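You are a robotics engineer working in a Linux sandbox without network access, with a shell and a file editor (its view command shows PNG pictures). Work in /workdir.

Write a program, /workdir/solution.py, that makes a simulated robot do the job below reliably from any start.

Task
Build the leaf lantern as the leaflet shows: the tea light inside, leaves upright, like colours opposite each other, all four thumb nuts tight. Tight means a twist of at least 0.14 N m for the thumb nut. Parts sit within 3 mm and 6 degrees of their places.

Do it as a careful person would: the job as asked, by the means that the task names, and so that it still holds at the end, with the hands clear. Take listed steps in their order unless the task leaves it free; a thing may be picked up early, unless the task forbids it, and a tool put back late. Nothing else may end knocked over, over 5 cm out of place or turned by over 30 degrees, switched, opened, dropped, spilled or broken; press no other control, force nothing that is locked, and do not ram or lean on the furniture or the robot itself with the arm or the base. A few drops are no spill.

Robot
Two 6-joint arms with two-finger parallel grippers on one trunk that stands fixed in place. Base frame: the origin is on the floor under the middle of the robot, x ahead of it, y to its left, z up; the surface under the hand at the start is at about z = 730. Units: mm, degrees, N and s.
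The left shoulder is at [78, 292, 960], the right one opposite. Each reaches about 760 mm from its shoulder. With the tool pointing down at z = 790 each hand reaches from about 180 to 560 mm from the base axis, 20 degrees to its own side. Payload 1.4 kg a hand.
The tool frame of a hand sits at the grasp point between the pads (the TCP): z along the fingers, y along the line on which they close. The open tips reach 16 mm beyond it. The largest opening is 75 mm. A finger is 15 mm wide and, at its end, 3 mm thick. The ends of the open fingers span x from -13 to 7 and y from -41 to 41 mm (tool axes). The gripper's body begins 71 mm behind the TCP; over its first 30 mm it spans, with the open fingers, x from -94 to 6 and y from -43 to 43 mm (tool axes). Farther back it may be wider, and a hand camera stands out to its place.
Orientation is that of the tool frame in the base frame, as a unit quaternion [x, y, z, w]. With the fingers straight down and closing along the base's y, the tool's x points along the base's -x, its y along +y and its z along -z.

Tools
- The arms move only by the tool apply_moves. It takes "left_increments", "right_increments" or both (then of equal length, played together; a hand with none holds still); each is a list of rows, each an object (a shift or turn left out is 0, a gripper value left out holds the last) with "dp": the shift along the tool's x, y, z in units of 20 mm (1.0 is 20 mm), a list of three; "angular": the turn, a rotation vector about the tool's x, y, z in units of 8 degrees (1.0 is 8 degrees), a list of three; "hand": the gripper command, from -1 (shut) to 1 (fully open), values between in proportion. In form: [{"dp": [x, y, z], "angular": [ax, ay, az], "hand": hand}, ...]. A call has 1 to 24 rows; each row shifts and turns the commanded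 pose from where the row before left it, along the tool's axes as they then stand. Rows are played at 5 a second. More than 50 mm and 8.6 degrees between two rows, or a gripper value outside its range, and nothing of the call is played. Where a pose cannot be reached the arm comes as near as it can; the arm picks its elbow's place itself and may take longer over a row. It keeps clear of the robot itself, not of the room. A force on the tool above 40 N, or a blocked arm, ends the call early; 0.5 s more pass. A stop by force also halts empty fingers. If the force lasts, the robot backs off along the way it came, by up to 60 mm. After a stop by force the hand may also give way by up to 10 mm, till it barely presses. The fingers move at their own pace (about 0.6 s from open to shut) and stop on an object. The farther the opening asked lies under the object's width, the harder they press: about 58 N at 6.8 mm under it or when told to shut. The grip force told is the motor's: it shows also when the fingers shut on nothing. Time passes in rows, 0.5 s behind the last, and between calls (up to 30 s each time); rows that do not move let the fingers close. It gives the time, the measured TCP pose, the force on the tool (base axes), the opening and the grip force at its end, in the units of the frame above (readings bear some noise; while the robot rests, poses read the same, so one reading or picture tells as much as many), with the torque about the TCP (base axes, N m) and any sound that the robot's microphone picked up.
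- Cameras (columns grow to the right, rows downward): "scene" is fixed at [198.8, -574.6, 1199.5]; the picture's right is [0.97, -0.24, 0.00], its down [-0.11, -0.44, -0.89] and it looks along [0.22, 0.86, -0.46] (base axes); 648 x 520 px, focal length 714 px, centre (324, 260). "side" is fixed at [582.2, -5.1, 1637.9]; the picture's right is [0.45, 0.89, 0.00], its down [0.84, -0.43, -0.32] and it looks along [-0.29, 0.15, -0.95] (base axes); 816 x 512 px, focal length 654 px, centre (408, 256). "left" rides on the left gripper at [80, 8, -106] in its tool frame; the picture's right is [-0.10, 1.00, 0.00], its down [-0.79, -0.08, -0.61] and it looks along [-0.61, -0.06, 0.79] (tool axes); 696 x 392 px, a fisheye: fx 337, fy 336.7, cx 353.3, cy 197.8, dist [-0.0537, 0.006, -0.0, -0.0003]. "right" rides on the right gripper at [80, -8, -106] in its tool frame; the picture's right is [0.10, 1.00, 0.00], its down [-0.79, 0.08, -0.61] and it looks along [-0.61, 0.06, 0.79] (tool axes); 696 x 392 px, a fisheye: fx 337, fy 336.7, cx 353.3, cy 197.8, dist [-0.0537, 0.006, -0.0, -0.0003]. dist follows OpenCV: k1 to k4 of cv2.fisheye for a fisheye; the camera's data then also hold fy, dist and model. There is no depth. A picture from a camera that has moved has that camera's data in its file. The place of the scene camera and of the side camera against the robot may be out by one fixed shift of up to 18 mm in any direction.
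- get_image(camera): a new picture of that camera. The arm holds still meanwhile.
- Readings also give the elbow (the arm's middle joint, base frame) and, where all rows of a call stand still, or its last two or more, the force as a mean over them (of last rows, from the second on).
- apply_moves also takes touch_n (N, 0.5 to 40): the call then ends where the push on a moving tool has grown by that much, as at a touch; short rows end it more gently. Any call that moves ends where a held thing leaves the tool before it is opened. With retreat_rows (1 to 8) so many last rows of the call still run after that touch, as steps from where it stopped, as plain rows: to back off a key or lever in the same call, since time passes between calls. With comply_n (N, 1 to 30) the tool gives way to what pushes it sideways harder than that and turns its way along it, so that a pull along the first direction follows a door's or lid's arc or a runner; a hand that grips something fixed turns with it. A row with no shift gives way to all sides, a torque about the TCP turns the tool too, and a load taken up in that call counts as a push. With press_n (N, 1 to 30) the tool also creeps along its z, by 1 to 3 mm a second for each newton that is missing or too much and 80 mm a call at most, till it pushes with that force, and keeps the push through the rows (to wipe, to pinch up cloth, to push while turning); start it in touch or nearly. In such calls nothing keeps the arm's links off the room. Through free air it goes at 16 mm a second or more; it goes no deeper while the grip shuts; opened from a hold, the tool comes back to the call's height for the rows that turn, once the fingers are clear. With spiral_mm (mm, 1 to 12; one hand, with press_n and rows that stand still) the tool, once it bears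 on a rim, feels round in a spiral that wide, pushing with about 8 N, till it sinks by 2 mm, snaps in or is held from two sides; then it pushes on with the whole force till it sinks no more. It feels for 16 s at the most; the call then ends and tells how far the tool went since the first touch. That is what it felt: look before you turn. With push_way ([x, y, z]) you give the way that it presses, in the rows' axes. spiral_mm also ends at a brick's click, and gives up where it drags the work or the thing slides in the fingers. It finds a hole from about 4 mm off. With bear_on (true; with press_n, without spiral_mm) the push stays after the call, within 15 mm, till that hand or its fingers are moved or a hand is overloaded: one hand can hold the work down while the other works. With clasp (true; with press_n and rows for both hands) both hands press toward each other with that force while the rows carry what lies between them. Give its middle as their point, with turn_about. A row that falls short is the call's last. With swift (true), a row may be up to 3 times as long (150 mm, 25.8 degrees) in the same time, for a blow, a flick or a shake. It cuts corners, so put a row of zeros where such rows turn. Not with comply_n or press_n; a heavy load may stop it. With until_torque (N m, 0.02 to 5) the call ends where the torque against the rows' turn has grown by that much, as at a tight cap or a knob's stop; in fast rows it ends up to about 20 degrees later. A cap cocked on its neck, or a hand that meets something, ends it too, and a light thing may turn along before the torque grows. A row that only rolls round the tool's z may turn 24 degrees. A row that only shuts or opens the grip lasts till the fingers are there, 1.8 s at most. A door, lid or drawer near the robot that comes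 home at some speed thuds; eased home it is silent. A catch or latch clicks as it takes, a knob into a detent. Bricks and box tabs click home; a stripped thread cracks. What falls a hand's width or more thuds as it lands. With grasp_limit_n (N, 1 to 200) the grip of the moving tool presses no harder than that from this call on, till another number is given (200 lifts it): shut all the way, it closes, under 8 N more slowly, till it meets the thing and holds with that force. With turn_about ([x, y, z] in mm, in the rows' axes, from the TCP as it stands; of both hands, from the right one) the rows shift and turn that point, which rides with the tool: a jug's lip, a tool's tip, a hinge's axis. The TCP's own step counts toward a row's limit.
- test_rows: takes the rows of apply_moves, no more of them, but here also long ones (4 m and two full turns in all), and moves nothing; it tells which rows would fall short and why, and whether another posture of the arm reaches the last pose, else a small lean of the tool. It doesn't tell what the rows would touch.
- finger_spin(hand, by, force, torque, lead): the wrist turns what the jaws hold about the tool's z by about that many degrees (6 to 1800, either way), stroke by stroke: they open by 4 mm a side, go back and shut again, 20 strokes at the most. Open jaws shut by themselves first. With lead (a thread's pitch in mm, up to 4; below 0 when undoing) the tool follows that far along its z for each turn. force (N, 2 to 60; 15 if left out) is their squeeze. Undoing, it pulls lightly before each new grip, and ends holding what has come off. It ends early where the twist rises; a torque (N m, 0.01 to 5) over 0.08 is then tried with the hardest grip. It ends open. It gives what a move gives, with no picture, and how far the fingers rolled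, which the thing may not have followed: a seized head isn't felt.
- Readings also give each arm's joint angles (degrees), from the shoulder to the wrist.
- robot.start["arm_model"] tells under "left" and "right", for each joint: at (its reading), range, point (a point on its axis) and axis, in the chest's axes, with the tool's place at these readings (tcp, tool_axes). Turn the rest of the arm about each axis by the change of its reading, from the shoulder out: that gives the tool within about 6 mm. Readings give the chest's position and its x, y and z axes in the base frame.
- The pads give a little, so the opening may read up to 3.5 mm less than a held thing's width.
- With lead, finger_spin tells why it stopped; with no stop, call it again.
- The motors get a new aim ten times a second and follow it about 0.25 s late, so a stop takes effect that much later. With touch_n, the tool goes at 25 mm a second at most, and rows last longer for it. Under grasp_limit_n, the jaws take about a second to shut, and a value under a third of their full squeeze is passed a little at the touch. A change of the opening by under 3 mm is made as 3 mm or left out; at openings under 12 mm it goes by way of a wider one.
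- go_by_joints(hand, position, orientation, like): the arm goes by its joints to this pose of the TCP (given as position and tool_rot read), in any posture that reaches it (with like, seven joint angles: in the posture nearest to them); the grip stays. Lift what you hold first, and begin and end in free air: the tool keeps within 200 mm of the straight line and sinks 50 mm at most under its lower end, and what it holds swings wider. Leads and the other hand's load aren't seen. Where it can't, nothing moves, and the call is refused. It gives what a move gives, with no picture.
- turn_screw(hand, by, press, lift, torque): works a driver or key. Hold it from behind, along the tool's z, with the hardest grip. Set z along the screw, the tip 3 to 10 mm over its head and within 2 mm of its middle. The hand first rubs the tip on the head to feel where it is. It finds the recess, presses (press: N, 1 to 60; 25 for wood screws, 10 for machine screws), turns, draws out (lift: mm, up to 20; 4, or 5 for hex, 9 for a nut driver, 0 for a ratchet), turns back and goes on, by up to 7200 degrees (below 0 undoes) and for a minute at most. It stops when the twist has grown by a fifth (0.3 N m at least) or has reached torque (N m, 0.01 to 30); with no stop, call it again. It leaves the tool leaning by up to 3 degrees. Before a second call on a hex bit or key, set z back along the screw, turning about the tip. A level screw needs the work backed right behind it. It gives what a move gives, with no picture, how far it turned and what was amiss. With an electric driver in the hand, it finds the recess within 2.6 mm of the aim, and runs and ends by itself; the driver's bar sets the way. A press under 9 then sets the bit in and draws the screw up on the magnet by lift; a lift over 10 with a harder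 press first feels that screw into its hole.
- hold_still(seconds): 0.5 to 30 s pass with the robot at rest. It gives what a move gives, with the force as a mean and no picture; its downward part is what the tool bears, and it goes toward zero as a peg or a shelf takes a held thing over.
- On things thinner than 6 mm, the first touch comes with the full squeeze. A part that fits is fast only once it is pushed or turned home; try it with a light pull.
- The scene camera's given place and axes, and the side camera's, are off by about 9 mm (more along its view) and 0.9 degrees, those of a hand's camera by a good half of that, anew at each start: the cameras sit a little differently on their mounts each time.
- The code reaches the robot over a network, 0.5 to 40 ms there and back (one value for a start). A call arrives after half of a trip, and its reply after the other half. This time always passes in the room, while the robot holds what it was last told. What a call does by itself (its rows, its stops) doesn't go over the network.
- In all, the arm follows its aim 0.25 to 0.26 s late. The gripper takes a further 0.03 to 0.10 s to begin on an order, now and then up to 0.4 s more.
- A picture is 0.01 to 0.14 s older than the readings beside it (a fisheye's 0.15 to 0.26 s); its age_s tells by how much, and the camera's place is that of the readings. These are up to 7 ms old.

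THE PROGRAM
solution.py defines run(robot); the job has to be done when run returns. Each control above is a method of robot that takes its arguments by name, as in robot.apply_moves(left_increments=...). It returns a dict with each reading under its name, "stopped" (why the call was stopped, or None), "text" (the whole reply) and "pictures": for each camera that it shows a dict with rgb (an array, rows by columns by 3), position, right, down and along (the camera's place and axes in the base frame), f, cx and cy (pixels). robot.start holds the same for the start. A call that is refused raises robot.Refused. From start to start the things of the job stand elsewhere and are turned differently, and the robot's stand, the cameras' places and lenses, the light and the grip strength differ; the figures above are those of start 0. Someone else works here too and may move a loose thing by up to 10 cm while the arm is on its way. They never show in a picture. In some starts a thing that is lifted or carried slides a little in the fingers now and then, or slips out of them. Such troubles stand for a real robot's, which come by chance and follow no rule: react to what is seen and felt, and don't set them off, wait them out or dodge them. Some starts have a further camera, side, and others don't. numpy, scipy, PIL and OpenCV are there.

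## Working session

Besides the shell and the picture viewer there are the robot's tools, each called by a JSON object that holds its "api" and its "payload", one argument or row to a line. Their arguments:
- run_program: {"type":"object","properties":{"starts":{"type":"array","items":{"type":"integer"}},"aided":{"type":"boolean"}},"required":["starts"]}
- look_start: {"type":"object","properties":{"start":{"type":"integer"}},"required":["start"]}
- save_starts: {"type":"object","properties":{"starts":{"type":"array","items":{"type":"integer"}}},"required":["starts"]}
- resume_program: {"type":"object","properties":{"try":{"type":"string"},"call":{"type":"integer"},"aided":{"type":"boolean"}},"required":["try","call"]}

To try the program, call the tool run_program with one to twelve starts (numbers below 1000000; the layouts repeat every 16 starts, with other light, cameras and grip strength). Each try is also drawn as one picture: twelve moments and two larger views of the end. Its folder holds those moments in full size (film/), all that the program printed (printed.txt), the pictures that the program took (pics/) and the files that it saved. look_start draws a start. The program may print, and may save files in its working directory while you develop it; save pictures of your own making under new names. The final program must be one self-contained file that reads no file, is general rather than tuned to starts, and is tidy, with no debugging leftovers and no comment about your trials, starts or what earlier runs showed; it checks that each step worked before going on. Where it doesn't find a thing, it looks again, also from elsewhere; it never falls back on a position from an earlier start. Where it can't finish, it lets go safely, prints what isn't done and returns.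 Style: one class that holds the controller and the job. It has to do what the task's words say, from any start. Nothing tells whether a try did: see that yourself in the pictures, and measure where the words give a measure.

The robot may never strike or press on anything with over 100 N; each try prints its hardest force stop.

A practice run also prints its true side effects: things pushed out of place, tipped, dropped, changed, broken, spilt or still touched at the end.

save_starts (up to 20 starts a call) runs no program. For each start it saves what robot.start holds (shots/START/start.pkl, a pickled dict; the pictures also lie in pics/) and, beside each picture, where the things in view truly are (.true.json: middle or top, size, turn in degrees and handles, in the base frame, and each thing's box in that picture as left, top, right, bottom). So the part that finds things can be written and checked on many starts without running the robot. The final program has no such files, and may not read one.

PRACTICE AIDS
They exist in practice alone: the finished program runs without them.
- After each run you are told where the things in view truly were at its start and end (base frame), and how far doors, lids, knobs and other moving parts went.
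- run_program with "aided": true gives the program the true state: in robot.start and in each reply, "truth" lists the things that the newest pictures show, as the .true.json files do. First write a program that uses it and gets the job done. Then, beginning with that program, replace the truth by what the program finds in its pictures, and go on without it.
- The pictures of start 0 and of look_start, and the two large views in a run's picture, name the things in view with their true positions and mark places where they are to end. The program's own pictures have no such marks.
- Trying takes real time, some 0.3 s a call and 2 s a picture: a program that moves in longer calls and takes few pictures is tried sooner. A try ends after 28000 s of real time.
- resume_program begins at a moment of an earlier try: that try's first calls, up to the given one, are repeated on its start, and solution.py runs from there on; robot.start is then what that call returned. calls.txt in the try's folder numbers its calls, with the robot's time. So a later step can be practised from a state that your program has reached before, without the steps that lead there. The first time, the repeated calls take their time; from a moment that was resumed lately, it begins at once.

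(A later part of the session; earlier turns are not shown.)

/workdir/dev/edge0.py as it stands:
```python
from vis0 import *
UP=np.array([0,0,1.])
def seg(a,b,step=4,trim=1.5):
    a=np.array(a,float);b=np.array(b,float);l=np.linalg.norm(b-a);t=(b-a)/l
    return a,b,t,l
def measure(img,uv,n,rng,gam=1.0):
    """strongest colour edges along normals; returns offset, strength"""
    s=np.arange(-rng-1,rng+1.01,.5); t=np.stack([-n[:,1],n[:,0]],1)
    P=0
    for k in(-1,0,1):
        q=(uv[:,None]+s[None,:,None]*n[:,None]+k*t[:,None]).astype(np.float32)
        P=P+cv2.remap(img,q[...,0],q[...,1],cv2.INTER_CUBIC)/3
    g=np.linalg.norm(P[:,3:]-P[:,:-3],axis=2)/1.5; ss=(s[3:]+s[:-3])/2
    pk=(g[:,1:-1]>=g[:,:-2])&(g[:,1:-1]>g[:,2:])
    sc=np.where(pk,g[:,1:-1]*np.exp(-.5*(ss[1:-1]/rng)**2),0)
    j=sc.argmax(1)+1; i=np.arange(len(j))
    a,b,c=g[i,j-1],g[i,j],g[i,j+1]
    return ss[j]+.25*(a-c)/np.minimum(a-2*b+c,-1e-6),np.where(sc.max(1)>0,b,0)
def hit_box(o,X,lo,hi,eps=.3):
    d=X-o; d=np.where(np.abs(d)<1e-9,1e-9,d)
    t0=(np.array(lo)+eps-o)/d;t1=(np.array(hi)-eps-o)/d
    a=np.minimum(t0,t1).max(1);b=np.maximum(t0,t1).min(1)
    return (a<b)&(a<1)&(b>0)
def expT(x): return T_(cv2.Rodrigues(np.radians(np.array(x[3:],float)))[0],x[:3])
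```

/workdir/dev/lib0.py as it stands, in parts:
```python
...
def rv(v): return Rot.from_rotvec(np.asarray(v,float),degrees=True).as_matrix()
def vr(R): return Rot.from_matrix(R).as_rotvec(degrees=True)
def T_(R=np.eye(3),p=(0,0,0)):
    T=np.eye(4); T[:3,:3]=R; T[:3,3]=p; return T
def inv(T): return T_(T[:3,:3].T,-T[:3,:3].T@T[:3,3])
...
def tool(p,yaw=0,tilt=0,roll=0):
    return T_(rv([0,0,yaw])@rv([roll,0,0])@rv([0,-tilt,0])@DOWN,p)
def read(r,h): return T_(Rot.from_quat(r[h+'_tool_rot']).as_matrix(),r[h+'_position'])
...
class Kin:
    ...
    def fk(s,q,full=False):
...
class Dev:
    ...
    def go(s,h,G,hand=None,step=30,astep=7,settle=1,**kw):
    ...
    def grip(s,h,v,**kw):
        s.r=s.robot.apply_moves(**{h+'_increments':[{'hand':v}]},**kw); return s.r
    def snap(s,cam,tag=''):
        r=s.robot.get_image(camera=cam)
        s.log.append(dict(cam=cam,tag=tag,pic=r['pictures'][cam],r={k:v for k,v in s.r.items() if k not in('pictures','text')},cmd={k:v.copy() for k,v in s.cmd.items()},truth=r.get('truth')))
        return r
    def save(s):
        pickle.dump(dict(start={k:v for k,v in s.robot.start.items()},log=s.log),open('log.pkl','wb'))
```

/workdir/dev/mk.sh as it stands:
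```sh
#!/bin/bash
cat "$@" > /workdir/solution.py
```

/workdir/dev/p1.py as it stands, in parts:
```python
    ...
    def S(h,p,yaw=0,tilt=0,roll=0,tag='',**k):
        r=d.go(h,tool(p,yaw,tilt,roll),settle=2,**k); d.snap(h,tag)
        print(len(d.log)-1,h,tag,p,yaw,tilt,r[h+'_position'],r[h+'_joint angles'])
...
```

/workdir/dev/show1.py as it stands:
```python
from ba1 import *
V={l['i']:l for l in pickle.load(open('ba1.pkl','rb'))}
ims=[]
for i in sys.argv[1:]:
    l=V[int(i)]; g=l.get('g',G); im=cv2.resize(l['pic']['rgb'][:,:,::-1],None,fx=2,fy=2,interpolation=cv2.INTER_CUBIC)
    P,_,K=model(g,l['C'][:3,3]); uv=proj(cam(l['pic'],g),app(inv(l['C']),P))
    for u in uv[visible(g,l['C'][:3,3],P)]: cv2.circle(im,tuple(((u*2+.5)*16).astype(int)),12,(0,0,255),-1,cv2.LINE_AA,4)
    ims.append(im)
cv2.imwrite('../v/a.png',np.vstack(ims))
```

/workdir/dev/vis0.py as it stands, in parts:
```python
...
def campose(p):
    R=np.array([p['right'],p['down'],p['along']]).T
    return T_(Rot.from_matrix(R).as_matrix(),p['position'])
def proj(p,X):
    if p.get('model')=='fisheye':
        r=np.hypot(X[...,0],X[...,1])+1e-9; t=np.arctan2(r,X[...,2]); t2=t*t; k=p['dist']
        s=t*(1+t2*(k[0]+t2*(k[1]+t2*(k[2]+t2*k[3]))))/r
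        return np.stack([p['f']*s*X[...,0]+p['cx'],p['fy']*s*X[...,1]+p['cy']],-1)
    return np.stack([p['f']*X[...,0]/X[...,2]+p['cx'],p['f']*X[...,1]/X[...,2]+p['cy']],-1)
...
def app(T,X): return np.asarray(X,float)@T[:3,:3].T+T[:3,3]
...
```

View /workdir/v/a.png

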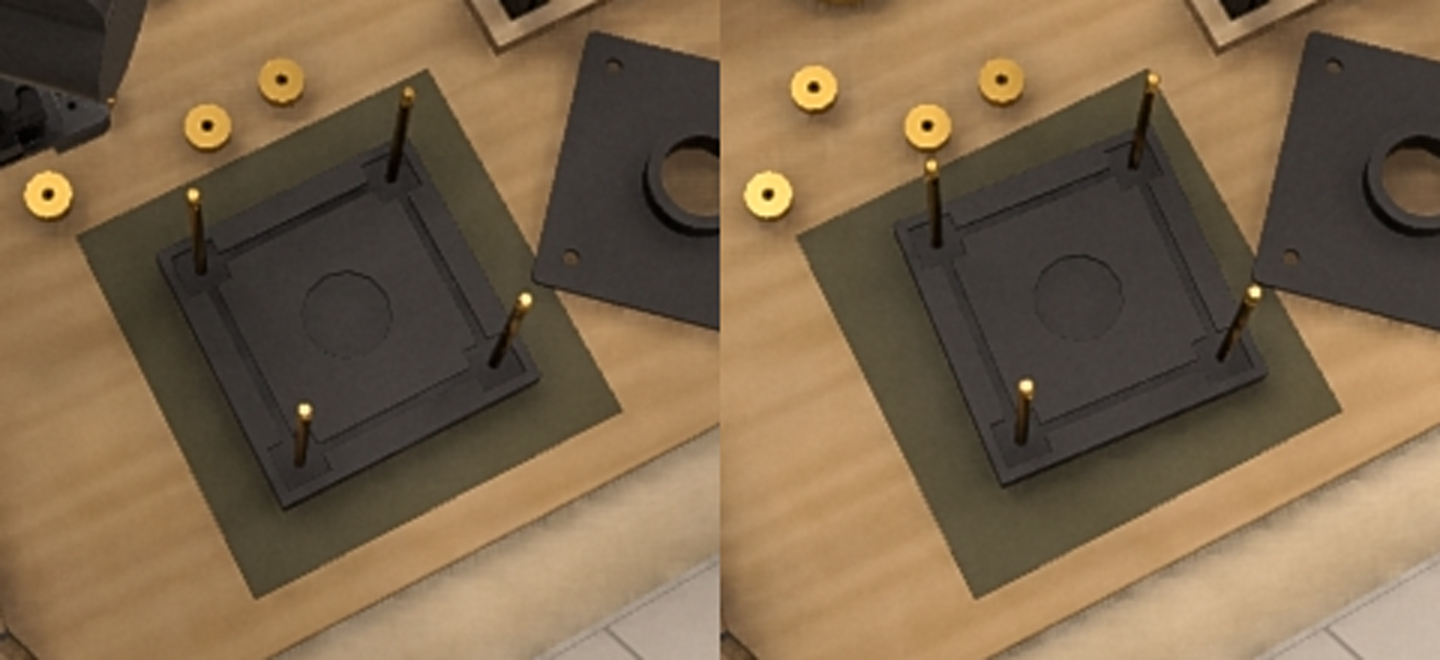

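```bash
cd /workdir/dev; cat > ba2.py <<'EOF'
from edge0 import *
import sys
np.set_printoptions(suppress=True,linewidth=200,precision=2)
D=pickle.load(open('../runs/003_start0/log.pkl','rb')); L=D['log']
org=np.array([405,122,0.])
masks={}
for h in('left','right'):
    st=np.array([l['pic']['rgb'].max(2) for l in L if l['cam']==h and l['tag']!='fingers'])
    m=(np.percentile(st,90,axis=0)<85).astype(np.uint8); masks[h]=cv2.dilate(m,np.ones((9,9)))
G=dict(mx=0,my=0,mat=95,matz=740,base=66,top=752,p=51,r=2.5,tip=863,pw=10,f=1,k1=0,cx=0,cy=0,ax=0,ay=0,aw=0,bx=-3,by=11,bw=-4.,bdx=0,bdy=0)
def model(g,eye,grp):
    P=[];Tn=[];K=[]
    B=T_(rv([0,0,g[grp+'w']]),[g[grp+'x'],g[grp+'y'],0]); I=np.eye(4)
    def line(a,b,n,k,T=I):
        a=app(T,a);b=app(T,b);s=np.linspace(.06,.94,n)[:,None]
        P.append(a+s*(b-a));Tn.append(np.tile((b-a)/np.linalg.norm(b-a),(n,1)));K.extend([k]*n)
    def sq(cx,cy,hx,hy,z,n,k,T=I):
        c=[(cx-hx,cy-hy,z),(cx+hx,cy-hy,z),(cx+hx,cy+hy,z),(cx-hx,cy+hy,z)]
        for i in range(4): line(c[i],c[(i+1)%4],n,k,T)
    sq(g['mx'],g['my'],g['mat'],g['mat'],g['matz'],30,'mat')
    sq(0,0,g['base'],g['base'],g['top'],25,'top',B)
    sq(0,0,g['base'],g['base'],g['matz'],25,'foot',B)
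    sq(-55,0,175+g['bdx'],360+g['bdy'],739,40,'board')
    e=app(inv(B),eye)
    for sx in(-1,1):
        for sy in(-1,1):
            c=np.array([sx*g['p'],sy*g['p'],0]); d=c-e; d[2]=0; d/=np.linalg.norm(d); w=np.cross(d,UP)
            for s in(-1,1): line(c+s*w*g['r']+UP*755,c+s*w*g['r']+UP*855,20,'rod',B)
            line(c+d*(g['r']-.7)+UP*g['tip']-w*.8,c+d*(g['r']-.7)+UP*g['tip']+w*.8,3,'tip',B)
    for k in range(4):
        cx,cy,w=-105,150+55*k,g['pw']
        for sx in(-1,1):
            for sy in(-1,1):
                line((cx+sx*w,cy+sy*w,755),(cx+sx*w,cy+sy*w,835),12,'post')
                line((cx+sx*w,cy+sy*w,839),(cx+sx*3,cy+sy*w,839),2,'ptop')
                line((cx+sx*w,cy+sy*w,839),(cx+sx*w,cy+sy*3,839),2,'ptop')
    return np.vstack(P),np.vstack(Tn),np.array(K)
def cam(p,g):
    q=dict(p); q['f']*=g['f'];q['fy']*=g['f'];q['dist']=p['dist']+[g['k1'],0,0,0];q['cx']+=g['cx'];q['cy']+=g['cy'];return q
def visible(g,eye,P,grp):
    Bi=inv(T_(rv([0,0,g[grp+'w']]),[g[grp+'x'],g[grp+'y'],0]))
    v=~hit_box(app(Bi,eye),app(Bi,P),(-g['base'],-g['base'],730),(g['base'],g['base'],g['top']))
    for k in range(4):
        cx,cy=-105,150+55*k
        v&=~hit_box(eye,P,(cx-10,cy-10,730),(cx+10,cy+10,839))
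    v&=~hit_box(eye,P,(-70,-280,730),(80,-190,837))
    return v
def obs(l,C,g,rng,kinds=None):
    p=cam(l['pic'],g); P,Tn,K=model(g,C[:3,3],l['grp']); Ci=inv(C)
    uv=proj(p,app(Ci,P)); t=proj(p,app(Ci,P+.5*Tn))-uv; tl=np.linalg.norm(t,axis=1); t/=tl[:,None]; n=np.stack([t[:,1],-t[:,0]],1)
    ok=visible(g,C[:3,3],P,l['grp'])&(uv[:,0]>5)&(uv[:,0]<690)&(uv[:,1]>5)&(uv[:,1]<386)&(app(Ci,P)[:,2]>20)&(np.hypot(uv[:,0]-353,uv[:,1]-198)<335)
    ui=np.clip(uv.round().astype(int),0,[695,391]); ok&=masks[l['cam']][ui[:,1],ui[:,0]]==0
    if kinds: ok&=np.isin(K,kinds)
    idx=np.nonzero(ok)[0]
    if len(idx)<5: return idx,None,None,None,None
    o,s=measure(l['img'],uv[idx],n[idx],rng)
    k=s>(4 if rng<4 else 6)
    return idx[k],(uv[idx]+o[:,None]*n[idx])[k],n[idx][k],s[k],K[idx][k]
def res(l,C,g,ob,P=None):
    if P is None: P=model(g,C[:3,3],l['grp'])[0]
    return ((proj(cam(l['pic'],g),app(inv(C),P[ob[0]]))-ob[1])*ob[2]).sum(1)
def jac(l,C,g,ob):
    P=model(g,C[:3,3],l['grp'])[0]; r=res(l,C,g,ob,P)
    return r,np.stack([(res(l,C@expT(e*.01),g,ob,P)-r)/.01 for e in np.eye(6)],1)
def track(l,C,g,sched):
    for rng,kinds in sched:
        ob=obs(l,C,g,rng,kinds)
        if len(ob[0])<20: return C,None
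        for it in range(4):
            r,J=jac(l,C,g,ob)
            w=1/(1+(r/max(.4,rng/4))**2)
            C=C@expT(-np.linalg.solve(J.T@(J*w[:,None])+np.diag([.1]*3+[1]*3)*rng,J.T@(w*r)))
    return C,ob
def ba(V,g,names,rng,sc):
    n=len(names); H=np.zeros((n,n)); b=np.zeros(n); S=[]; R=[];KK=[]
    for l in V:
        ob=obs(l,l['C'],g,rng); r,J=jac(l,l['C'],g,ob)
        A=np.stack([(res(l,l['C'],{**g,k:g[k]+1e-4},ob)-r)/1e-4 for k in names],1)
        w=1/(1+(r/sc)**2)**1.5*np.minimum(ob[3]/15,1)**2
        U=np.linalg.inv(J.T@(J*w[:,None])+.01*np.eye(6)); W=A.T@(J*w[:,None]); gj=J.T@(w*r)
        H+=A.T@(A*w[:,None])-W@U@W.T; b+=A.T@(w*r)-W@U@gj; S.append((U,W,gj)); R.append(r);KK.append(ob[4]); l['med']=np.median(np.abs(r))
    d=-np.linalg.solve(H+1e-3*np.eye(n),b)*1.5
    for k,v in zip(names,d): g[k]+=v
    for l,(U,W,gj) in zip(V,S): l['C']=l['C']@expT(-U@(gj+W.T@d)); l['g']=dict(g)
    R=np.concatenate(R);KK=np.concatenate(KK)
    return {str(k):round(float(np.median(np.abs(R[KK==k]))),2) for k in set(KK)}
if __name__=='__main__':
  V=[]
  for i,l in enumerate(L):
    if l['cam'] not in masks or l['tag']=='fingers' or i in(13,14,15,17,29,30): continue
    l['img']=l['pic']['rgb'].astype(np.float32); l['i']=i; l['grp']='a' if i<13 else 'b'
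    C=campose(l['pic']); C[:3,3]-=org; l['C0']=C
    C=C@expT([-10,0,14,.3,1.5,-3] if l['cam']=='left' else [0,0,0,1,-1.5,1])
    C,ob=track(l,C,G,[(20,['mat']),(12,['mat','post']),(8,['mat','post','top']),(8,None),(5,None),(3,None)])
    if ob is None: continue
    l['C']=C; V.append(l)
  names=['mx','my','mat','base','top','p','r','tip','pw','ax','ay','aw','bx','by','bw','bdx','bdy']
  for it in range(14):
    q=ba(V,G,names+(['f','k1','cx','cy'] if it>8 else []),6 if it<4 else 3 if it<7 else 2,1.5 if it<4 else .5)
    if it%3==1: print(q,{k:round(float(v),3) for k,v in G.items()})
  for l in V:
    e=inv(l['C0'])@l['C']; print(l['i'],l['cam'],round(l['med'],2),e[:3,3].round(1),vr(e[:3,:3]).round(1))
  pickle.dump(V,open('ba1.pkl','wb'))
EOF
time python3 ba2.py; sed -i 's/from ba1/from ba2/; s/\[:3,3\]); uv/[:3,3],l["grp"]); uv/; s/\[:3,3\],P)/[:3,3],P,l["grp"])/' show1.py; python3 show1.py 0 22
```

```text
{'foot': 0.38, 'top': 0.49, 'board': 0.28, 'mat': 0.22, 'rod': 0.57, 'tip': 0.62, 'ptop': 0.43, 'post': 0.65} {'mx': -0.08, 'my': -0.25, 'mat': 94.77, 'matz': 740.0, 'base': 65.928, 'top': 754.425, 'p': 50.138, 'r': 2.591, 'tip': 864.284, 'pw': 9.879, 'f': 1.0, 'k1': 0.0, 'cx': 0.0, 'cy': 0.0, 'ax': 0.368, 'ay': -0.264, 'aw': 0.012, 'bx': -4.183, 'by': 8.819, 'bw': -4.263, 'bdx': -0.575, 'bdy': -0.513}
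{'foot': 0.5, 'top': 0.26, 'board': 0.23, 'mat': 0.18, 'rod': 0.35, 'tip': 0.35, 'ptop': 0.33, 'post': 0.45} {'mx': -0.03, 'my': -0.271, 'mat': 94.819, 'matz': 740.0, 'base': 65.88, 'top': 754.824, 'p': 50.035, 'r': 2.63, 'tip': 864.975, 'pw': 9.818, 'f': 1.0, 'k1': 0.0, 'cx': 0.0, 'cy': 0.0, 'ax': 0.258, 'ay': -0.282, 'aw': 0.005, 'bx': -4.355, 'by': 8.361, 'bw': -4.229, 'bdx': -0.477, 'bdy': -0.606}
{'foot': 0.61, 'top': 0.21, 'board': 0.18, 'mat': 0.14, 'rod': 0.3, 'tip': 0.23, 'ptop': 0.26, 'post': 0.3} {'mx': -0.057, 'my': -0.202, 'mat': 94.834, 'matz': 740.0, 'base': 65.874, 'top': 754.959, 'p': 50.006, 'r': 2.654, 'tip': 865.147, 'pw': 9.777, 'f': 1.0, 'k1': 0.0, 'cx': 0.0, 'cy': 0.0, 'ax': 0.164, 'ay': -0.224, 'aw': -0.006, 'bx': -4.479, 'by': 8.389, 'bw': -4.228, 'bdx': -0.509, 'bdy': -0.553}
{'foot': 0.63, 'top': 0.2, 'board': 0.17, 'mat': 0.13, 'rod': 0.3, 'tip': 0.21, 'ptop': 0.27, 'post': 0.28} {'mx': -0.095, 'my': -0.129, 'mat': 94.841, 'matz': 740.0, 'base': 65.859, 'top': 755.015, 'p': 49.98, 'r': 2.657, 'tip': 865.165, 'pw': 9.765, 'f': 0.999, 'k1': 0.0, 'cx': 0.997, 'cy': 0.013, 'ax': 0.089, 'ay': -0.141, 'aw': -0.01, 'bx': -4.564, 'by': 8.442, 'bw': -4.246, 'bdx': -0.542, 'bdy': -0.403}
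{'foot': 0.64, 'top': 0.2, 'board': 0.18, 'mat': 0.13, 'rod': 0.3, 'tip': 0.21, 'ptop': 0.27, 'post': 0.27} {'mx': -0.098, 'my': -0.117, 'mat': 94.841, 'matz': 740.0, 'base': 65.857, 'top': 755.033, 'p': 49.975, 'r': 2.659, 'tip': 865.168, 'pw': 9.763, 'f': 0.999, 'k1': 0.0, 'cx': 1.039, 'cy': 0.021, 'ax': 0.073, 'ay': -0.128, 'aw': -0.01, 'bx': -4.581, 'by': 8.454, 'bw': -4.246, 'bdx': -0.556, 'bdy': -0.384}
0 left 0.21 [-8.5 -1.7 13.7] [ 0.3  2.2 -2.6]
1 left 0.21 [-9.2 -2.6 13.4] [ 0.2  2.1 -2.6]
2 left 0.21 [-9.5 -2.  13.9] [ 0.3  2.1 -2.5]
3 left 0.19 [-8.1 -2.1 14.4] [ 0.2  2.3 -2.7]
4 left 0.19 [-8.6 -3.  13.7] [ 0.4  2.2 -2.7]
5 left 0.24 [-10.4  -3.4  13.3] [ 0.4  2.  -2.8]
6 left 0.2 [-11.6  -2.4  13.8] [ 0.5  1.9 -2.9]
7 left 0.24 [-8.8 -2.  14.1] [ 0.2  2.1 -2.5]
8 left 0.24 [-8.8 -2.6 14.8] [-0.3  1.8 -2.9]
9 left 0.25 [-8.  -3.6 13.3] [ 0.2  1.9 -2.1]
10 left 0.19 [-8.2 -1.5 14. ] [ 0.2  2.2 -2.6]
11 left 0.17 [-8. -3. 15.] [ 0.2  2.2 -2.3]
12 left 0.21 [-7.7 -1.7 15.7] [ 0.2  2.4 -2.5]
16 left 0.5 [-13.7  -2.8  21.4] [-0.4  3.6 -2.3]
18 left 0.21 [-9.  -2.  13.7] [ 0.2  2.  -2.4]
19 left 0.18 [-8.2 -1.  12.8] [-0.   1.8 -2.9]
20 left 0.19 [-8.5 -0.9 13. ] [-0.   1.8 -2.8]
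21 left 0.21 [-8.6 -0.7 14.3] [-0.4  1.6 -2.9]
22 left 0.19 [-8.7 -1.1 13. ] [-0.   1.6 -2.9]
23 left 0.18 [-8.4 -1.3 13.4] [-0.2  1.7 -3. ]
24 left 0.18 [-8.4 -0.  12.9] [-0.1  1.6 -2.9]
25 left 0.18 [-8.3 -1.3 12.8] [-0.2  1.7 -3. ]
26 left 0.2 [-7.9 -0.9 12.6] [ 0.   1.7 -3. ]
27 left 0.59 [-9.8 -7.  11. ] [-1.6  1.9 -3. ]
28 left 0.19 [-8.6 -0.9 13.2] [ 0.2  1.6 -2.9]
31 right 0.24 [ 8.1  1.7 -1.1] [-0.2 -1.6  0.9]
32 right 0.21 [ 8.2  2.7 -0.7] [-0.  -1.5  0.9]
33 right 0.39 [13.7  0.4 12.8] [ 0.1 -2.7  1.1]
34 right 0.35 [ 9.1  8.  -2.8] [ 1.2 -1.6  0.4]
35 right 0.23 [ 6.9  2.3 -0.4] [-0.2 -1.8  0.9]
36 right 0.2 [ 6.7  2.4 -0.7] [-0.3 -1.9  0.9]
37 right 0.25 [ 7.5  1.7 -0.3] [-0.3 -1.7  0.9]
38 right 0.25 [ 8.2 -0.4  0.1] [-0.7 -2.   0.9]
39 right 0.19 [ 7.  -1.2  0. ] [-0.3 -1.8  0.6]
40 right 0.19 [ 8.6 -0.1 -1.7] [ 0.7 -1.5  0.4]
41 right 0.24 [ 7.1  1.1 -1.5] [ 1.1 -1.5  1.2]
42 right 0.56 [10.6  0.2 -1.8] [ 0.8 -2.4 -0.2]
43 right 0.23 [ 8.   1.6 -0.6] [ 0.4 -1.8  0.6]
real	0m26.075s
user	0m25.684s
sys	0m0.443s
```

```bash
cd /workdir/dev; cat > aik.py <<'EOF'
from lib0 import *
st=pickle.load(open('/workdir/shots/0/start.pkl','rb'))
K={h:Kin(st,h) for h in('left','right')}
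if __name__=='__main__':
  np.set_printoptions(suppress=True,precision=2)
  for h in K:
    T,A,P=K[h].fk(np.array([0,0,90,0,90,0.]),True); print(h,T,A,P,sep='\n')
    T,A,P=K[h].fk(np.array([0,0,90,90,90,0.]),True); print(h,T,A,P,sep='\n')
EOF
python3 aik.py
```

```text
left
[[   0.      0.      1.    565.35]
 [  -0.      1.     -0.    299.93]
 [  -1.     -0.      0.   1239.99]
 [   0.      0.      0.      1.  ]]
[[ 0.  0. -1.]
 [ 0.  1.  0.]
 [ 0.  1. -0.]
 [ 0.  1.  0.]
 [-0.  0.  1.]
 [-1.  0. -0.]]
[[  60.1   300.    919.  ]
 [  80.12  300.04  959.9 ]
 [  80.11  300.03 1223.85]
 [ 325.07  299.91 1283.9 ]
 [ 399.05  299.97 1323.46]
 [ 434.38  299.98 1283.96]]
left
[[  -1.     -0.      0.    281.16]
 [  -0.      1.     -0.    299.95]
 [  -0.     -0.     -1.   1043.62]
 [   0.      0.      0.      1.  ]]
[[ 0.  0. -1.]
 [ 0.  1.  0.]
 [ 0.  1. -0.]
 [ 0.  1.  0.]
 [ 1. -0.  0.]
 [-0.  0.  1.]]
[[  60.1   300.    919.  ]
 [  80.12  300.04  959.9 ]
 [  80.11  300.03 1223.85]
 [ 325.07  299.91 1283.9 ]
 [ 364.64  299.97 1209.93]
 [ 325.14  299.99 1174.6 ]]
right
[[   0.      0.      1.    565.45]
 [   0.      1.     -0.   -299.98]
 [  -1.      0.      0.   1239.85]
 [   0.      0.      0.      1.  ]]
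[[ 0.  0.  1.]
 [ 0.  1.  0.]
 [ 0.  1. -0.]
 [ 0.  1. -0.]
 [ 0. -0. -1.]
 [ 1. -0.  0.]]
[[  60.1  -300.    919.  ]
 [  80.13 -299.98  959.9 ]
 [  80.15 -299.95 1223.85]
 [ 325.16 -299.94 1283.91]
 [ 399.15 -300.02 1323.38]
 [ 434.46 -299.98 1283.88]]
right
[[  -1.      0.      0.    281.1 ]
 [   0.      1.     -0.   -299.98]
 [  -0.     -0.     -1.   1043.62]
 [   0.      0.      0.      1.  ]]
[[ 0.  0.  1.]
 [ 0.  1.  0.]
 [ 0.  1. -0.]
 [ 0.  1. -0.]
 [-1.  0. -0.]
 [ 0. -0. -1.]]
[[  60.1  -300.    919.  ]
 [  80.13 -299.98  959.9 ]
 [  80.15 -299.95 1223.85]
 [ 325.16 -299.94 1283.91]
 [ 364.63 -300.02 1209.92]
 [ 325.12 -299.98 1174.61]]
```

```bash
cd /workdir/dev; cat >> aik.py <<'EOF'
LO=np.array([-148,-88,2,-88,2,-118.]);HI=np.array([173,118,175,88,178,118.])
def ik(h,p,R):
    sg=1 if h=='right' else -1
    W=p-44*R[...,:,0]-166.3*R[...,:,2]-[60.1,-300*sg,959.9]
    al=np.arctan2(W[...,1],W[...,0]); u=np.stack([np.cos(al),np.sin(al),0*al],-1); s=np.stack([-np.sin(al),np.cos(al),0*al],-1)
    z=R[...,:,2]; pitch=np.arctan2(-z[...,2],(z*u).sum(-1)); sw=np.arcsin(np.clip((z*s).sum(-1),-1,1))
    a=np.hypot(W[...,0],W[...,1])-20-74*np.cos(pitch); b=W[...,2]+74*np.sin(pitch)
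    d=np.hypot(a,b); l1,l2=264,252.2
    e=np.arccos(np.clip((d*d-l1*l1-l2*l2)/(2*l1*l2),-1,1))
    q2=np.arctan2(a,b)-np.arctan2(l2*np.sin(e),l1+l2*np.cos(e)); q3=e+np.arctan2(60,245)
    q4=pitch+np.pi/2-q2-q3
    x0=-(u*np.sin(pitch)[...,None]+np.cos(pitch)[...,None]*[0,0,1])
    q6=np.arctan2(-(R[...,:,1]*x0).sum(-1),(R[...,:,0]*x0).sum(-1))
    q=np.degrees(np.stack([sg*al,q2,q3,q4,np.pi/2-sg*sw,sg*q6],-1))
    return q,l1+l2-d
def slack(h,p,R):
    q,m=ik(h,p,R); return np.minimum(m,4*np.minimum(q-LO,HI-q).min(-1))
if __name__=='__main__':
  for h in K:
    for _ in range(3):
        q=np.array([20,20,80,50,90,0])+np.random.uniform(-30,30,6); T=K[h].fk(q); print(q,ik(h,T[:3,3],T[:3,:3]))
EOF
python3 aik.py | tail -6
cat > reach2.py <<'EOF'
from aik import *
LAY=sorted({(350,122),(450,-28),(400,22),(400,-28),(500,22),(350,-28),(450,22),(400,72),(450,122),(500,-78),(500,-28),(350,22)})
TI=np.arange(-20,71,5)
def ok(h,pts,yaw,roll=0,m=8):
    out=[]
    for t in TI:
        R=tool([0,0,0],yaw,t,roll)[:3,:3]
        if all(slack(h,np.array(p,float),R)>m for p in pts): out.append(int(t))
    return f'{out[0]}..{out[-1]}' if out else '-'
for bx,by in LAY:
    cx,cy=bx+55,by; print('== layout',bx,by)
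    for h in('left','right'):
        print(' ',h,'post rack', [ (y,[ok(h,[(bx-50,by+150+55*k,815),(bx-50,by+150+55*k,850)],y) for k in range(4)]) for y in (0,-90 if h=='left' else 90)])
        print(' ',h,'rods nr,nl,fr,fl', [ (y,[ok(h,[(cx+a,cy+b,825),(cx+a,cy+b,945)],y) for a in(-50,50) for b in(-50,50)]) for y in (0,-90 if h=='left' else 90)])
    print('  pane rack',[(y,[ok('right',[(bx-7+45*k,by-235,828),(bx-7+45*k,by-235,860)],y,m=4) for k in range(4)]) for y in(90,-90)])
    for h in('left','right'):
        y=-90 if h=='left' else 90
        print(' ',h,'panes near,far',[ok(h,[(cx+a,cy,842),(cx+a,cy,945)],y,m=4) for a in(-50,50)],'right,left',[ok(h,[(cx,cy+a,842),(cx,cy+a,945)],0,m=4) for a in(-50,50)])
EOF
python3 reach2.py
```

```text
[10.99 -9.41 73.14 46.02 81.54 -6.68] (array([11.  , -9.4 , 73.11, 46.03, 81.55, -6.67]), np.float64(67.66171273099951))
[ 10.68  32.81  54.05  39.82 112.24  18.95] (array([ 10.68,  32.82,  54.  ,  39.85, 112.24,  18.96]), np.float64(31.48100544419276))
[ 32.1   31.22  65.6   52.   119.51 -16.64] (array([ 32.1 ,  31.23,  65.56,  52.02, 119.51, -16.63]), np.float64(51.82055369930288))
[ 29.03  12.93 100.28  61.03 108.95  17.98] (array([ 29.04,  12.94, 100.27,  61.03, 108.95,  17.99]), np.float64(140.1416070524653))
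[ 44.74  16.94  94.36  71.52 110.63  14.26] (array([ 44.74,  16.95,  94.35,  71.52, 110.64,  14.27]), np.float64(122.40300693600045))
[ 42.52  -6.04  79.    50.48  72.19 -17.48] (array([ 42.53,  -6.04,  78.99,  50.48,  72.19, -17.48]), np.float64(81.361570052177))
== layout 350 -28
  left post rack [(0, ['-20..70', '-20..60', '-20..50', '-20..45']), (-90, ['-20..70', '-20..70', '-20..60', '-20..45'])]
  left rods nr,nl,fr,fl [(0, ['15..70', '0..70', '35..70', '15..70']), (-90, ['15..70', '0..70', '35..70', '15..70'])]
  right post rack [(0, ['0..70', '25..70', '60..70', '-']), (90, ['5..70', '20..70', '30..70', '45..70'])]
  right rods nr,nl,fr,fl [(0, ['-5..70', '5..70', '10..70', '25..70']), (90, ['-10..70', '5..70', '5..70', '25..70'])]
  pane rack [(90, ['-20..55', '-20..55', '-20..60', '-20..60']), (-90, ['-20..40', '-20..40', '-20..45', '-20..50'])]
  left panes near,far ['5..70', '25..70'] right,left ['25..70', '5..70']
  right panes near,far ['-5..70', '15..70'] right,left ['0..70', '10..70']
== layout 350 22
  left post rack [(0, ['-20..60', '-20..50', '-20..45', '-20..45']), (-90, ['-20..70', '-20..60', '-20..45', '-20..30'])]
  left rods nr,nl,fr,fl [(0, ['5..70', '-5..70', '25..70', '10..70']), (-90, ['5..70', '-10..70', '25..70', '10..70'])]
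  right post rack [(0, ['25..70', '55..70', '-', '-']), (90, ['20..70', '30..70', '45..70', '55..70'])]
  right rods nr,nl,fr,fl [(0, ['0..70', '15..70', '15..70', '35..70']), (90, ['-5..70', '15..70', '15..70', '35..70'])]
  pane rack [(90, ['-20..65', '-20..70', '-20..70', '-20..70']), (-90, ['-20..25', '-20..30', '-20..35', '-20..40'])]
  left panes near,far ['-5..70', '15..70'] right,left ['15..70', '0..70']
  right panes near,far ['5..70', '25..70'] right,left ['5..70', '25..70']
== layout 350 122
  left post rack [(0, ['-20..45', '-20..45', '-20..50', '-20..65']), (-90, ['-20..50', '-20..35', '-20..20', '-20..5'])]
  left rods nr,nl,fr,fl [(0, ['-5..70', '-10..70', '10..70', '0..70']), (-90, ['-10..70', '-20..70', '10..70', '-10..70'])]
  right post rack [(0, ['-', '-', '-', '-']), (90, ['40..70', '55..70', '70..70', '-'])]
  right rods nr,nl,fr,fl [(0, ['15..70', '50..70', '35..70', '60..70']), (90, ['15..70', '35..70', '35..70', '55..70'])]
  pane rack [(90, ['-20..70', '-20..70', '-20..70', '-15..70']), (-90, ['-20..0', '-20..5', '-20..10', '-20..15'])]
  left panes near,far ['-20..70', '0..70'] right,left ['0..70', '-5..70']
  right panes near,far ['25..70', '45..70'] right,left ['25..70', '55..70']
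== layout 400 -28
  left post rack [(0, ['-20..70', '-20..70', '-20..60', '-20..55']), (-90, ['-20..70', '-20..70', '-20..60', '-20..50'])]
  left rods nr,nl,fr,fl [(0, ['25..70', '5..70', '45..70', '25..70']), (-90, ['25..70', '5..70', '50..70', '35..70'])]
  right post rack [(0, ['15..70', '35..70', '65..70', '-']), (90, ['15..70', '25..70', '40..70', '50..70'])]
  right rods nr,nl,fr,fl [(0, ['0..70', '10..70', '20..70', '35..70']), (90, ['-5..70', '10..70', '25..70', '40..70'])]
  pane rack [(90, ['-20..55', '-20..60', '-20..60', '-20..60']), (-90, ['-20..40', '-20..45', '-20..50', '-20..40'])]
  left panes near,far ['15..70', '40..70'] right,left ['35..70', '15..70']
  right panes near,far ['5..70', '30..70'] right,left ['10..70', '20..70']
== layout 400 22
  left post rack [(0, ['-20..70', '-20..60', '-20..55', '-20..55']), (-90, ['-20..70', '-20..65', '-20..50', '-20..35'])]
  left rods nr,nl,fr,fl [(0, ['15..70', '0..70', '35..70', '20..70']), (-90, ['15..70', '0..70', '45..70', '25..70'])]
  right post rack [(0, ['35..70', '60..70', '-', '-']), (90, ['25..70', '35..70', '50..70', '65..70'])]
  right rods nr,nl,fr,fl [(0, ['5..70', '25..70', '25..70', '45..70']), (90, ['5..70', '25..70', '35..70', '50..70'])]
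  pane rack [(90, ['-20..70', '-20..70', '-20..70', '-20..70']), (-90, ['-20..30', '-20..35', '-20..40', '-20..30'])]
  left panes near,far ['5..70', '35..70'] right,left ['25..70', '10..70']
  right panes near,far ['10..70', '40..70'] right,left ['15..70', '35..70']
== layout 400 72
  left post rack [(0, ['-20..60', '-20..55', '-20..55', '-20..65']), (-90, ['-20..65', '-20..50', '-20..40', '-20..25'])]
  left rods nr,nl,fr,fl [(0, ['5..70', '0..70', '25..70', '15..70']), (-90, ['5..70', '-10..70', '35..70', '20..70'])]
  right post rack [(0, ['60..70', '-', '-', '-']), (90, ['35..70', '50..70', '60..70', '-'])]
  right rods nr,nl,fr,fl [(0, ['10..70', '40..70', '35..70', '55..70']), (90, ['10..70', '35..70', '40..70', '55..70'])]
  pane rack [(90, ['-20..70', '-20..70', '-20..70', '-5..70']), (-90, ['-20..20', '-20..25', '-20..30', '-20..20'])]
  left panes near,far ['-5..70', '25..70'] right,left ['15..70', '5..70']
  right panes near,far ['20..70', '50..70'] right,left ['20..70', '45..70']
== layout 450 -28
  left post rack [(0, ['-15..70', '-20..70', '-20..70', '-20..65']), (-90, ['-20..70', '-20..70', '-20..65', '-20..50'])]
  left rods nr,nl,fr,fl [(0, ['35..70', '15..70', '55..70', '35..70']), (-90, ['35..70', '15..70', '65..70', '55..70'])]
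  right post rack [(0, ['25..70', '45..70', '70..70', '-']), (90, ['20..70', '35..70', '45..70', '60..70'])]
  right rods nr,nl,fr,fl [(0, ['10..70', '25..70', '30..70', '45..70']), (90, ['5..70', '25..70', '55..70', '60..70'])]
  pane rack [(90, ['-20..60', '-20..60', '-20..60', '-']), (-90, ['-20..45', '-20..50', '-20..40', '-'])]
  left panes near,far ['25..70', '60..70'] right,left ['45..70', '25..70']
  right panes near,far ['15..70', '55..70'] right,left ['20..70', '30..70']
== layout 450 22
  left post rack [(0, ['-20..70', '-20..70', '-20..65', '-20..65']), (-90, ['-20..70', '-20..65', '-20..55', '-20..40'])]
  left rods nr,nl,fr,fl [(0, ['25..70', '10..70', '45..70', '30..70']), (-90, ['25..70', '10..70', '60..70', '55..70'])]
  right post rack [(0, ['40..70', '65..70', '-', '-']), (90, ['35..70', '45..70', '60..70', '-'])]
  right rods nr,nl,fr,fl [(0, ['15..70', '35..70', '35..70', '50..70']), (90, ['15..70', '35..70', '55..70', '65..70'])]
  pane rack [(90, ['-20..70', '-20..70', '-15..70', '-']), (-90, ['-20..35', '-20..40', '-20..25', '-20..-20'])]
  left panes near,far ['15..70', '55..70'] right,left ['35..70', '20..70']
  right panes near,far ['25..70', '60..70'] right,left ['25..70', '40..70']
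== layout 450 122
  left post rack [(0, ['-20..65', '-20..65', '-20..70', '-20..70']), (-90, ['-20..55', '-20..45', '-20..30', '-20..20'])]
  left rods nr,nl,fr,fl [(0, ['10..70', '0..70', '30..70', '20..70']), (-90, ['10..70', '-10..70', '55..70', '60..65'])]
  right post rack [(0, ['-', '-', '-', '-']), (90, ['55..70', '70..70', '-', '-'])]
  right rods nr,nl,fr,fl [(0, ['35..70', '60..70', '50..70', '-']), (90, ['35..70', '55..70', '65..70', '-'])]
  pane rack [(90, ['-20..70', '-10..70', '10..70', '45..70']), (-90, ['-20..15', '-20..20', '-20..10', '-'])]
  left panes near,far ['0..70', '50..70'] right,left ['20..70', '10..70']
  right panes near,far ['45..70', '70..70'] right,left ['40..70', '65..70']
== layout 500 -78
  left post rack [(0, ['-5..70', '-10..70', '-10..70', '-15..70']), (-90, ['-10..70', '-20..70', '-20..70', '-20..65'])]
  left rods nr,nl,fr,fl [(0, ['55..70', '35..70', '-', '55..70']), (-90, ['60..70', '45..70', '-', '-'])]
  right post rack [(0, ['20..70', '35..70', '55..70', '-']), (90, ['25..70', '35..70', '45..70', '60..70'])]
  right rods nr,nl,fr,fl [(0, ['15..70', '25..70', '35..70', '45..70']), (90, ['15..70', '35..70', '-', '-'])]
  pane rack [(90, ['-20..55', '-20..45', '-', '-']), (-90, ['-20..60', '-20..50', '-', '-'])]
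  left panes near,far ['50..70', '-'] right,left ['65..70', '45..70']
  right panes near,far ['25..70', '-'] right,left ['25..70', '35..70']
== layout 500 -28
  left post rack [(0, ['-10..70', '-10..70', '-10..70', '-15..70']), (-90, ['-20..70', '-20..70', '-20..65', '-20..55'])]
  left rods nr,nl,fr,fl [(0, ['45..70', '25..70', '65..70', '45..70']), (-90, ['50..70', '35..70', '-', '-'])]
  right post rack [(0, ['35..70', '55..70', '-', '-']), (90, ['35..70', '45..70', '55..70', '70..70'])]
  right rods nr,nl,fr,fl [(0, ['20..70', '35..70', '40..70', '55..70']), (90, ['25..70', '40..70', '-', '-'])]
  pane rack [(90, ['-20..60', '-20..55', '-', '-']), (-90, ['-20..50', '-20..35', '-', '-'])]
  left panes near,far ['40..70', '-'] right,left ['55..70', '35..70']
  right panes near,far ['30..70', '-'] right,left ['30..70', '40..70']
== layout 500 22
  left post rack [(0, ['-10..70', '-10..70', '-15..70', '-15..70']), (-90, ['-20..70', '-20..65', '-20..55', '-20..45'])]
  left rods nr,nl,fr,fl [(0, ['35..70', '20..70', '55..70', '40..70']), (-90, ['45..70', '25..70', '-', '-'])]
  right post rack [(0, ['50..70', '70..70', '-', '-']), (90, ['45..70', '55..70', '70..70', '-'])]
  right rods nr,nl,fr,fl [(0, ['25..70', '45..70', '45..70', '60..70']), (90, ['35..70', '50..70', '-', '-'])]
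  pane rack [(90, ['-20..70', '-15..70', '-', '-']), (-90, ['-20..40', '-20..25', '-', '-'])]
  left panes near,far ['35..70', '-'] right,left ['45..70', '30..70']
  right panes near,far ['40..70', '-'] right,left ['35..70', '50..70']
```

```bash
cd /workdir
sed -n '/^LO=/,/^    q,m=ik/p' dev/aik.py > dev/ik_part.py
cat > dev/p2.py <<'EOF'

def run(robot):
    d=Dev(robot)
    P=[t['centre'] for t in robot.start['truth'] if t['name']=='grooved post']
    bx=P[0][0]+50; by=min(p[1] for p in P)-150; c=np.array([bx+55,by,0])
    rng=np.random.default_rng(int(bx+by))
    def pathok(h,A,B):
        w=vr(A[:3,:3].T@B[:3,:3])
        return all(slack(h,A[:3,3]+s*(B[:3,3]-A[:3,3]),A[:3,:3]@rv(w*s))>6 for s in np.linspace(.1,1,10))
    park={'left':tool([290,400,960]),'right':tool([290,-400,960])}
    for h in park: d.go(h,park[h])
    for h in('left','right'):
        sg=1 if h=='left' else -1
        d.go(h,tool([bx-40,by+sg*80 if abs(by+sg*80-sg*300)<280 else sg*40,930],0,20),settle=2)
        for v in(1,.3,-.4,-1,1):
            d.grip(h,v); d.snap(h,'fingers')
        n=0
        while n<20:
            yaw=rng.uniform(-100,100); tilt=rng.uniform(-10,30); roll=rng.uniform(-8,8)
            G=tool([rng.uniform(250,bx+90),rng.uniform(by-250,by+250),rng.uniform(905,970)],yaw,tilt,roll)
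            v=G[:3,:3].T@(c+[0,0,780]-G[:3,3])-[80,0,-106]; v/=np.linalg.norm(v)
            up=np.degrees(np.arctan2(-v[0],v[2])); 
            if not(12<up<36 and abs(v[1])<.55) or not pathok(h,d.cmd[h],G): continue
            r=d.go(h,G,settle=2); d.snap(h,'base'); n+=1
            e=inv(G)@read(r,h)
            print(h,n,e[:3,3].round(1),vr(e[:3,:3]).round(1),{k:v for k,v in r.items() if k not in robot.start and 'mean' not in k and 'allow' not in k})
            if np.linalg.norm(e[:3,3])>6: print(r['text']); d.cmd[h]=read(r,h)
            if n%10==0:
                for off in([8,0,0],[-8,0,0],[0,8,0],[0,-8,0],[0,0,-8]):
                    d.go(h,G@T_(rv(np.array(off)/2),off)); d.go(h,G,settle=2); d.snap(h,'rep')
        d.go(h,tool([300,sg*200,950],0,10)); d.go(h,park[h])
    d.go('left',tool([330,60,930],-90,0),settle=2)
    d.go('right',tool([300,-190,900],90,25),settle=2); d.snap('right','other'); d.snap('left','other'); d.snap('scene','other')
    d.go('left',tool([330,90,930],0,0),settle=2); d.snap('right','other'); d.snap('scene','other')
    d.go('left',tool([330,60,930],-90,0),hand=-1,settle=4); d.snap('right','other')
    d.save()
EOF
dev/mk.sh dev/lib0.py dev/ik_part.py dev/p2.py
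```

```text
(no output)
```

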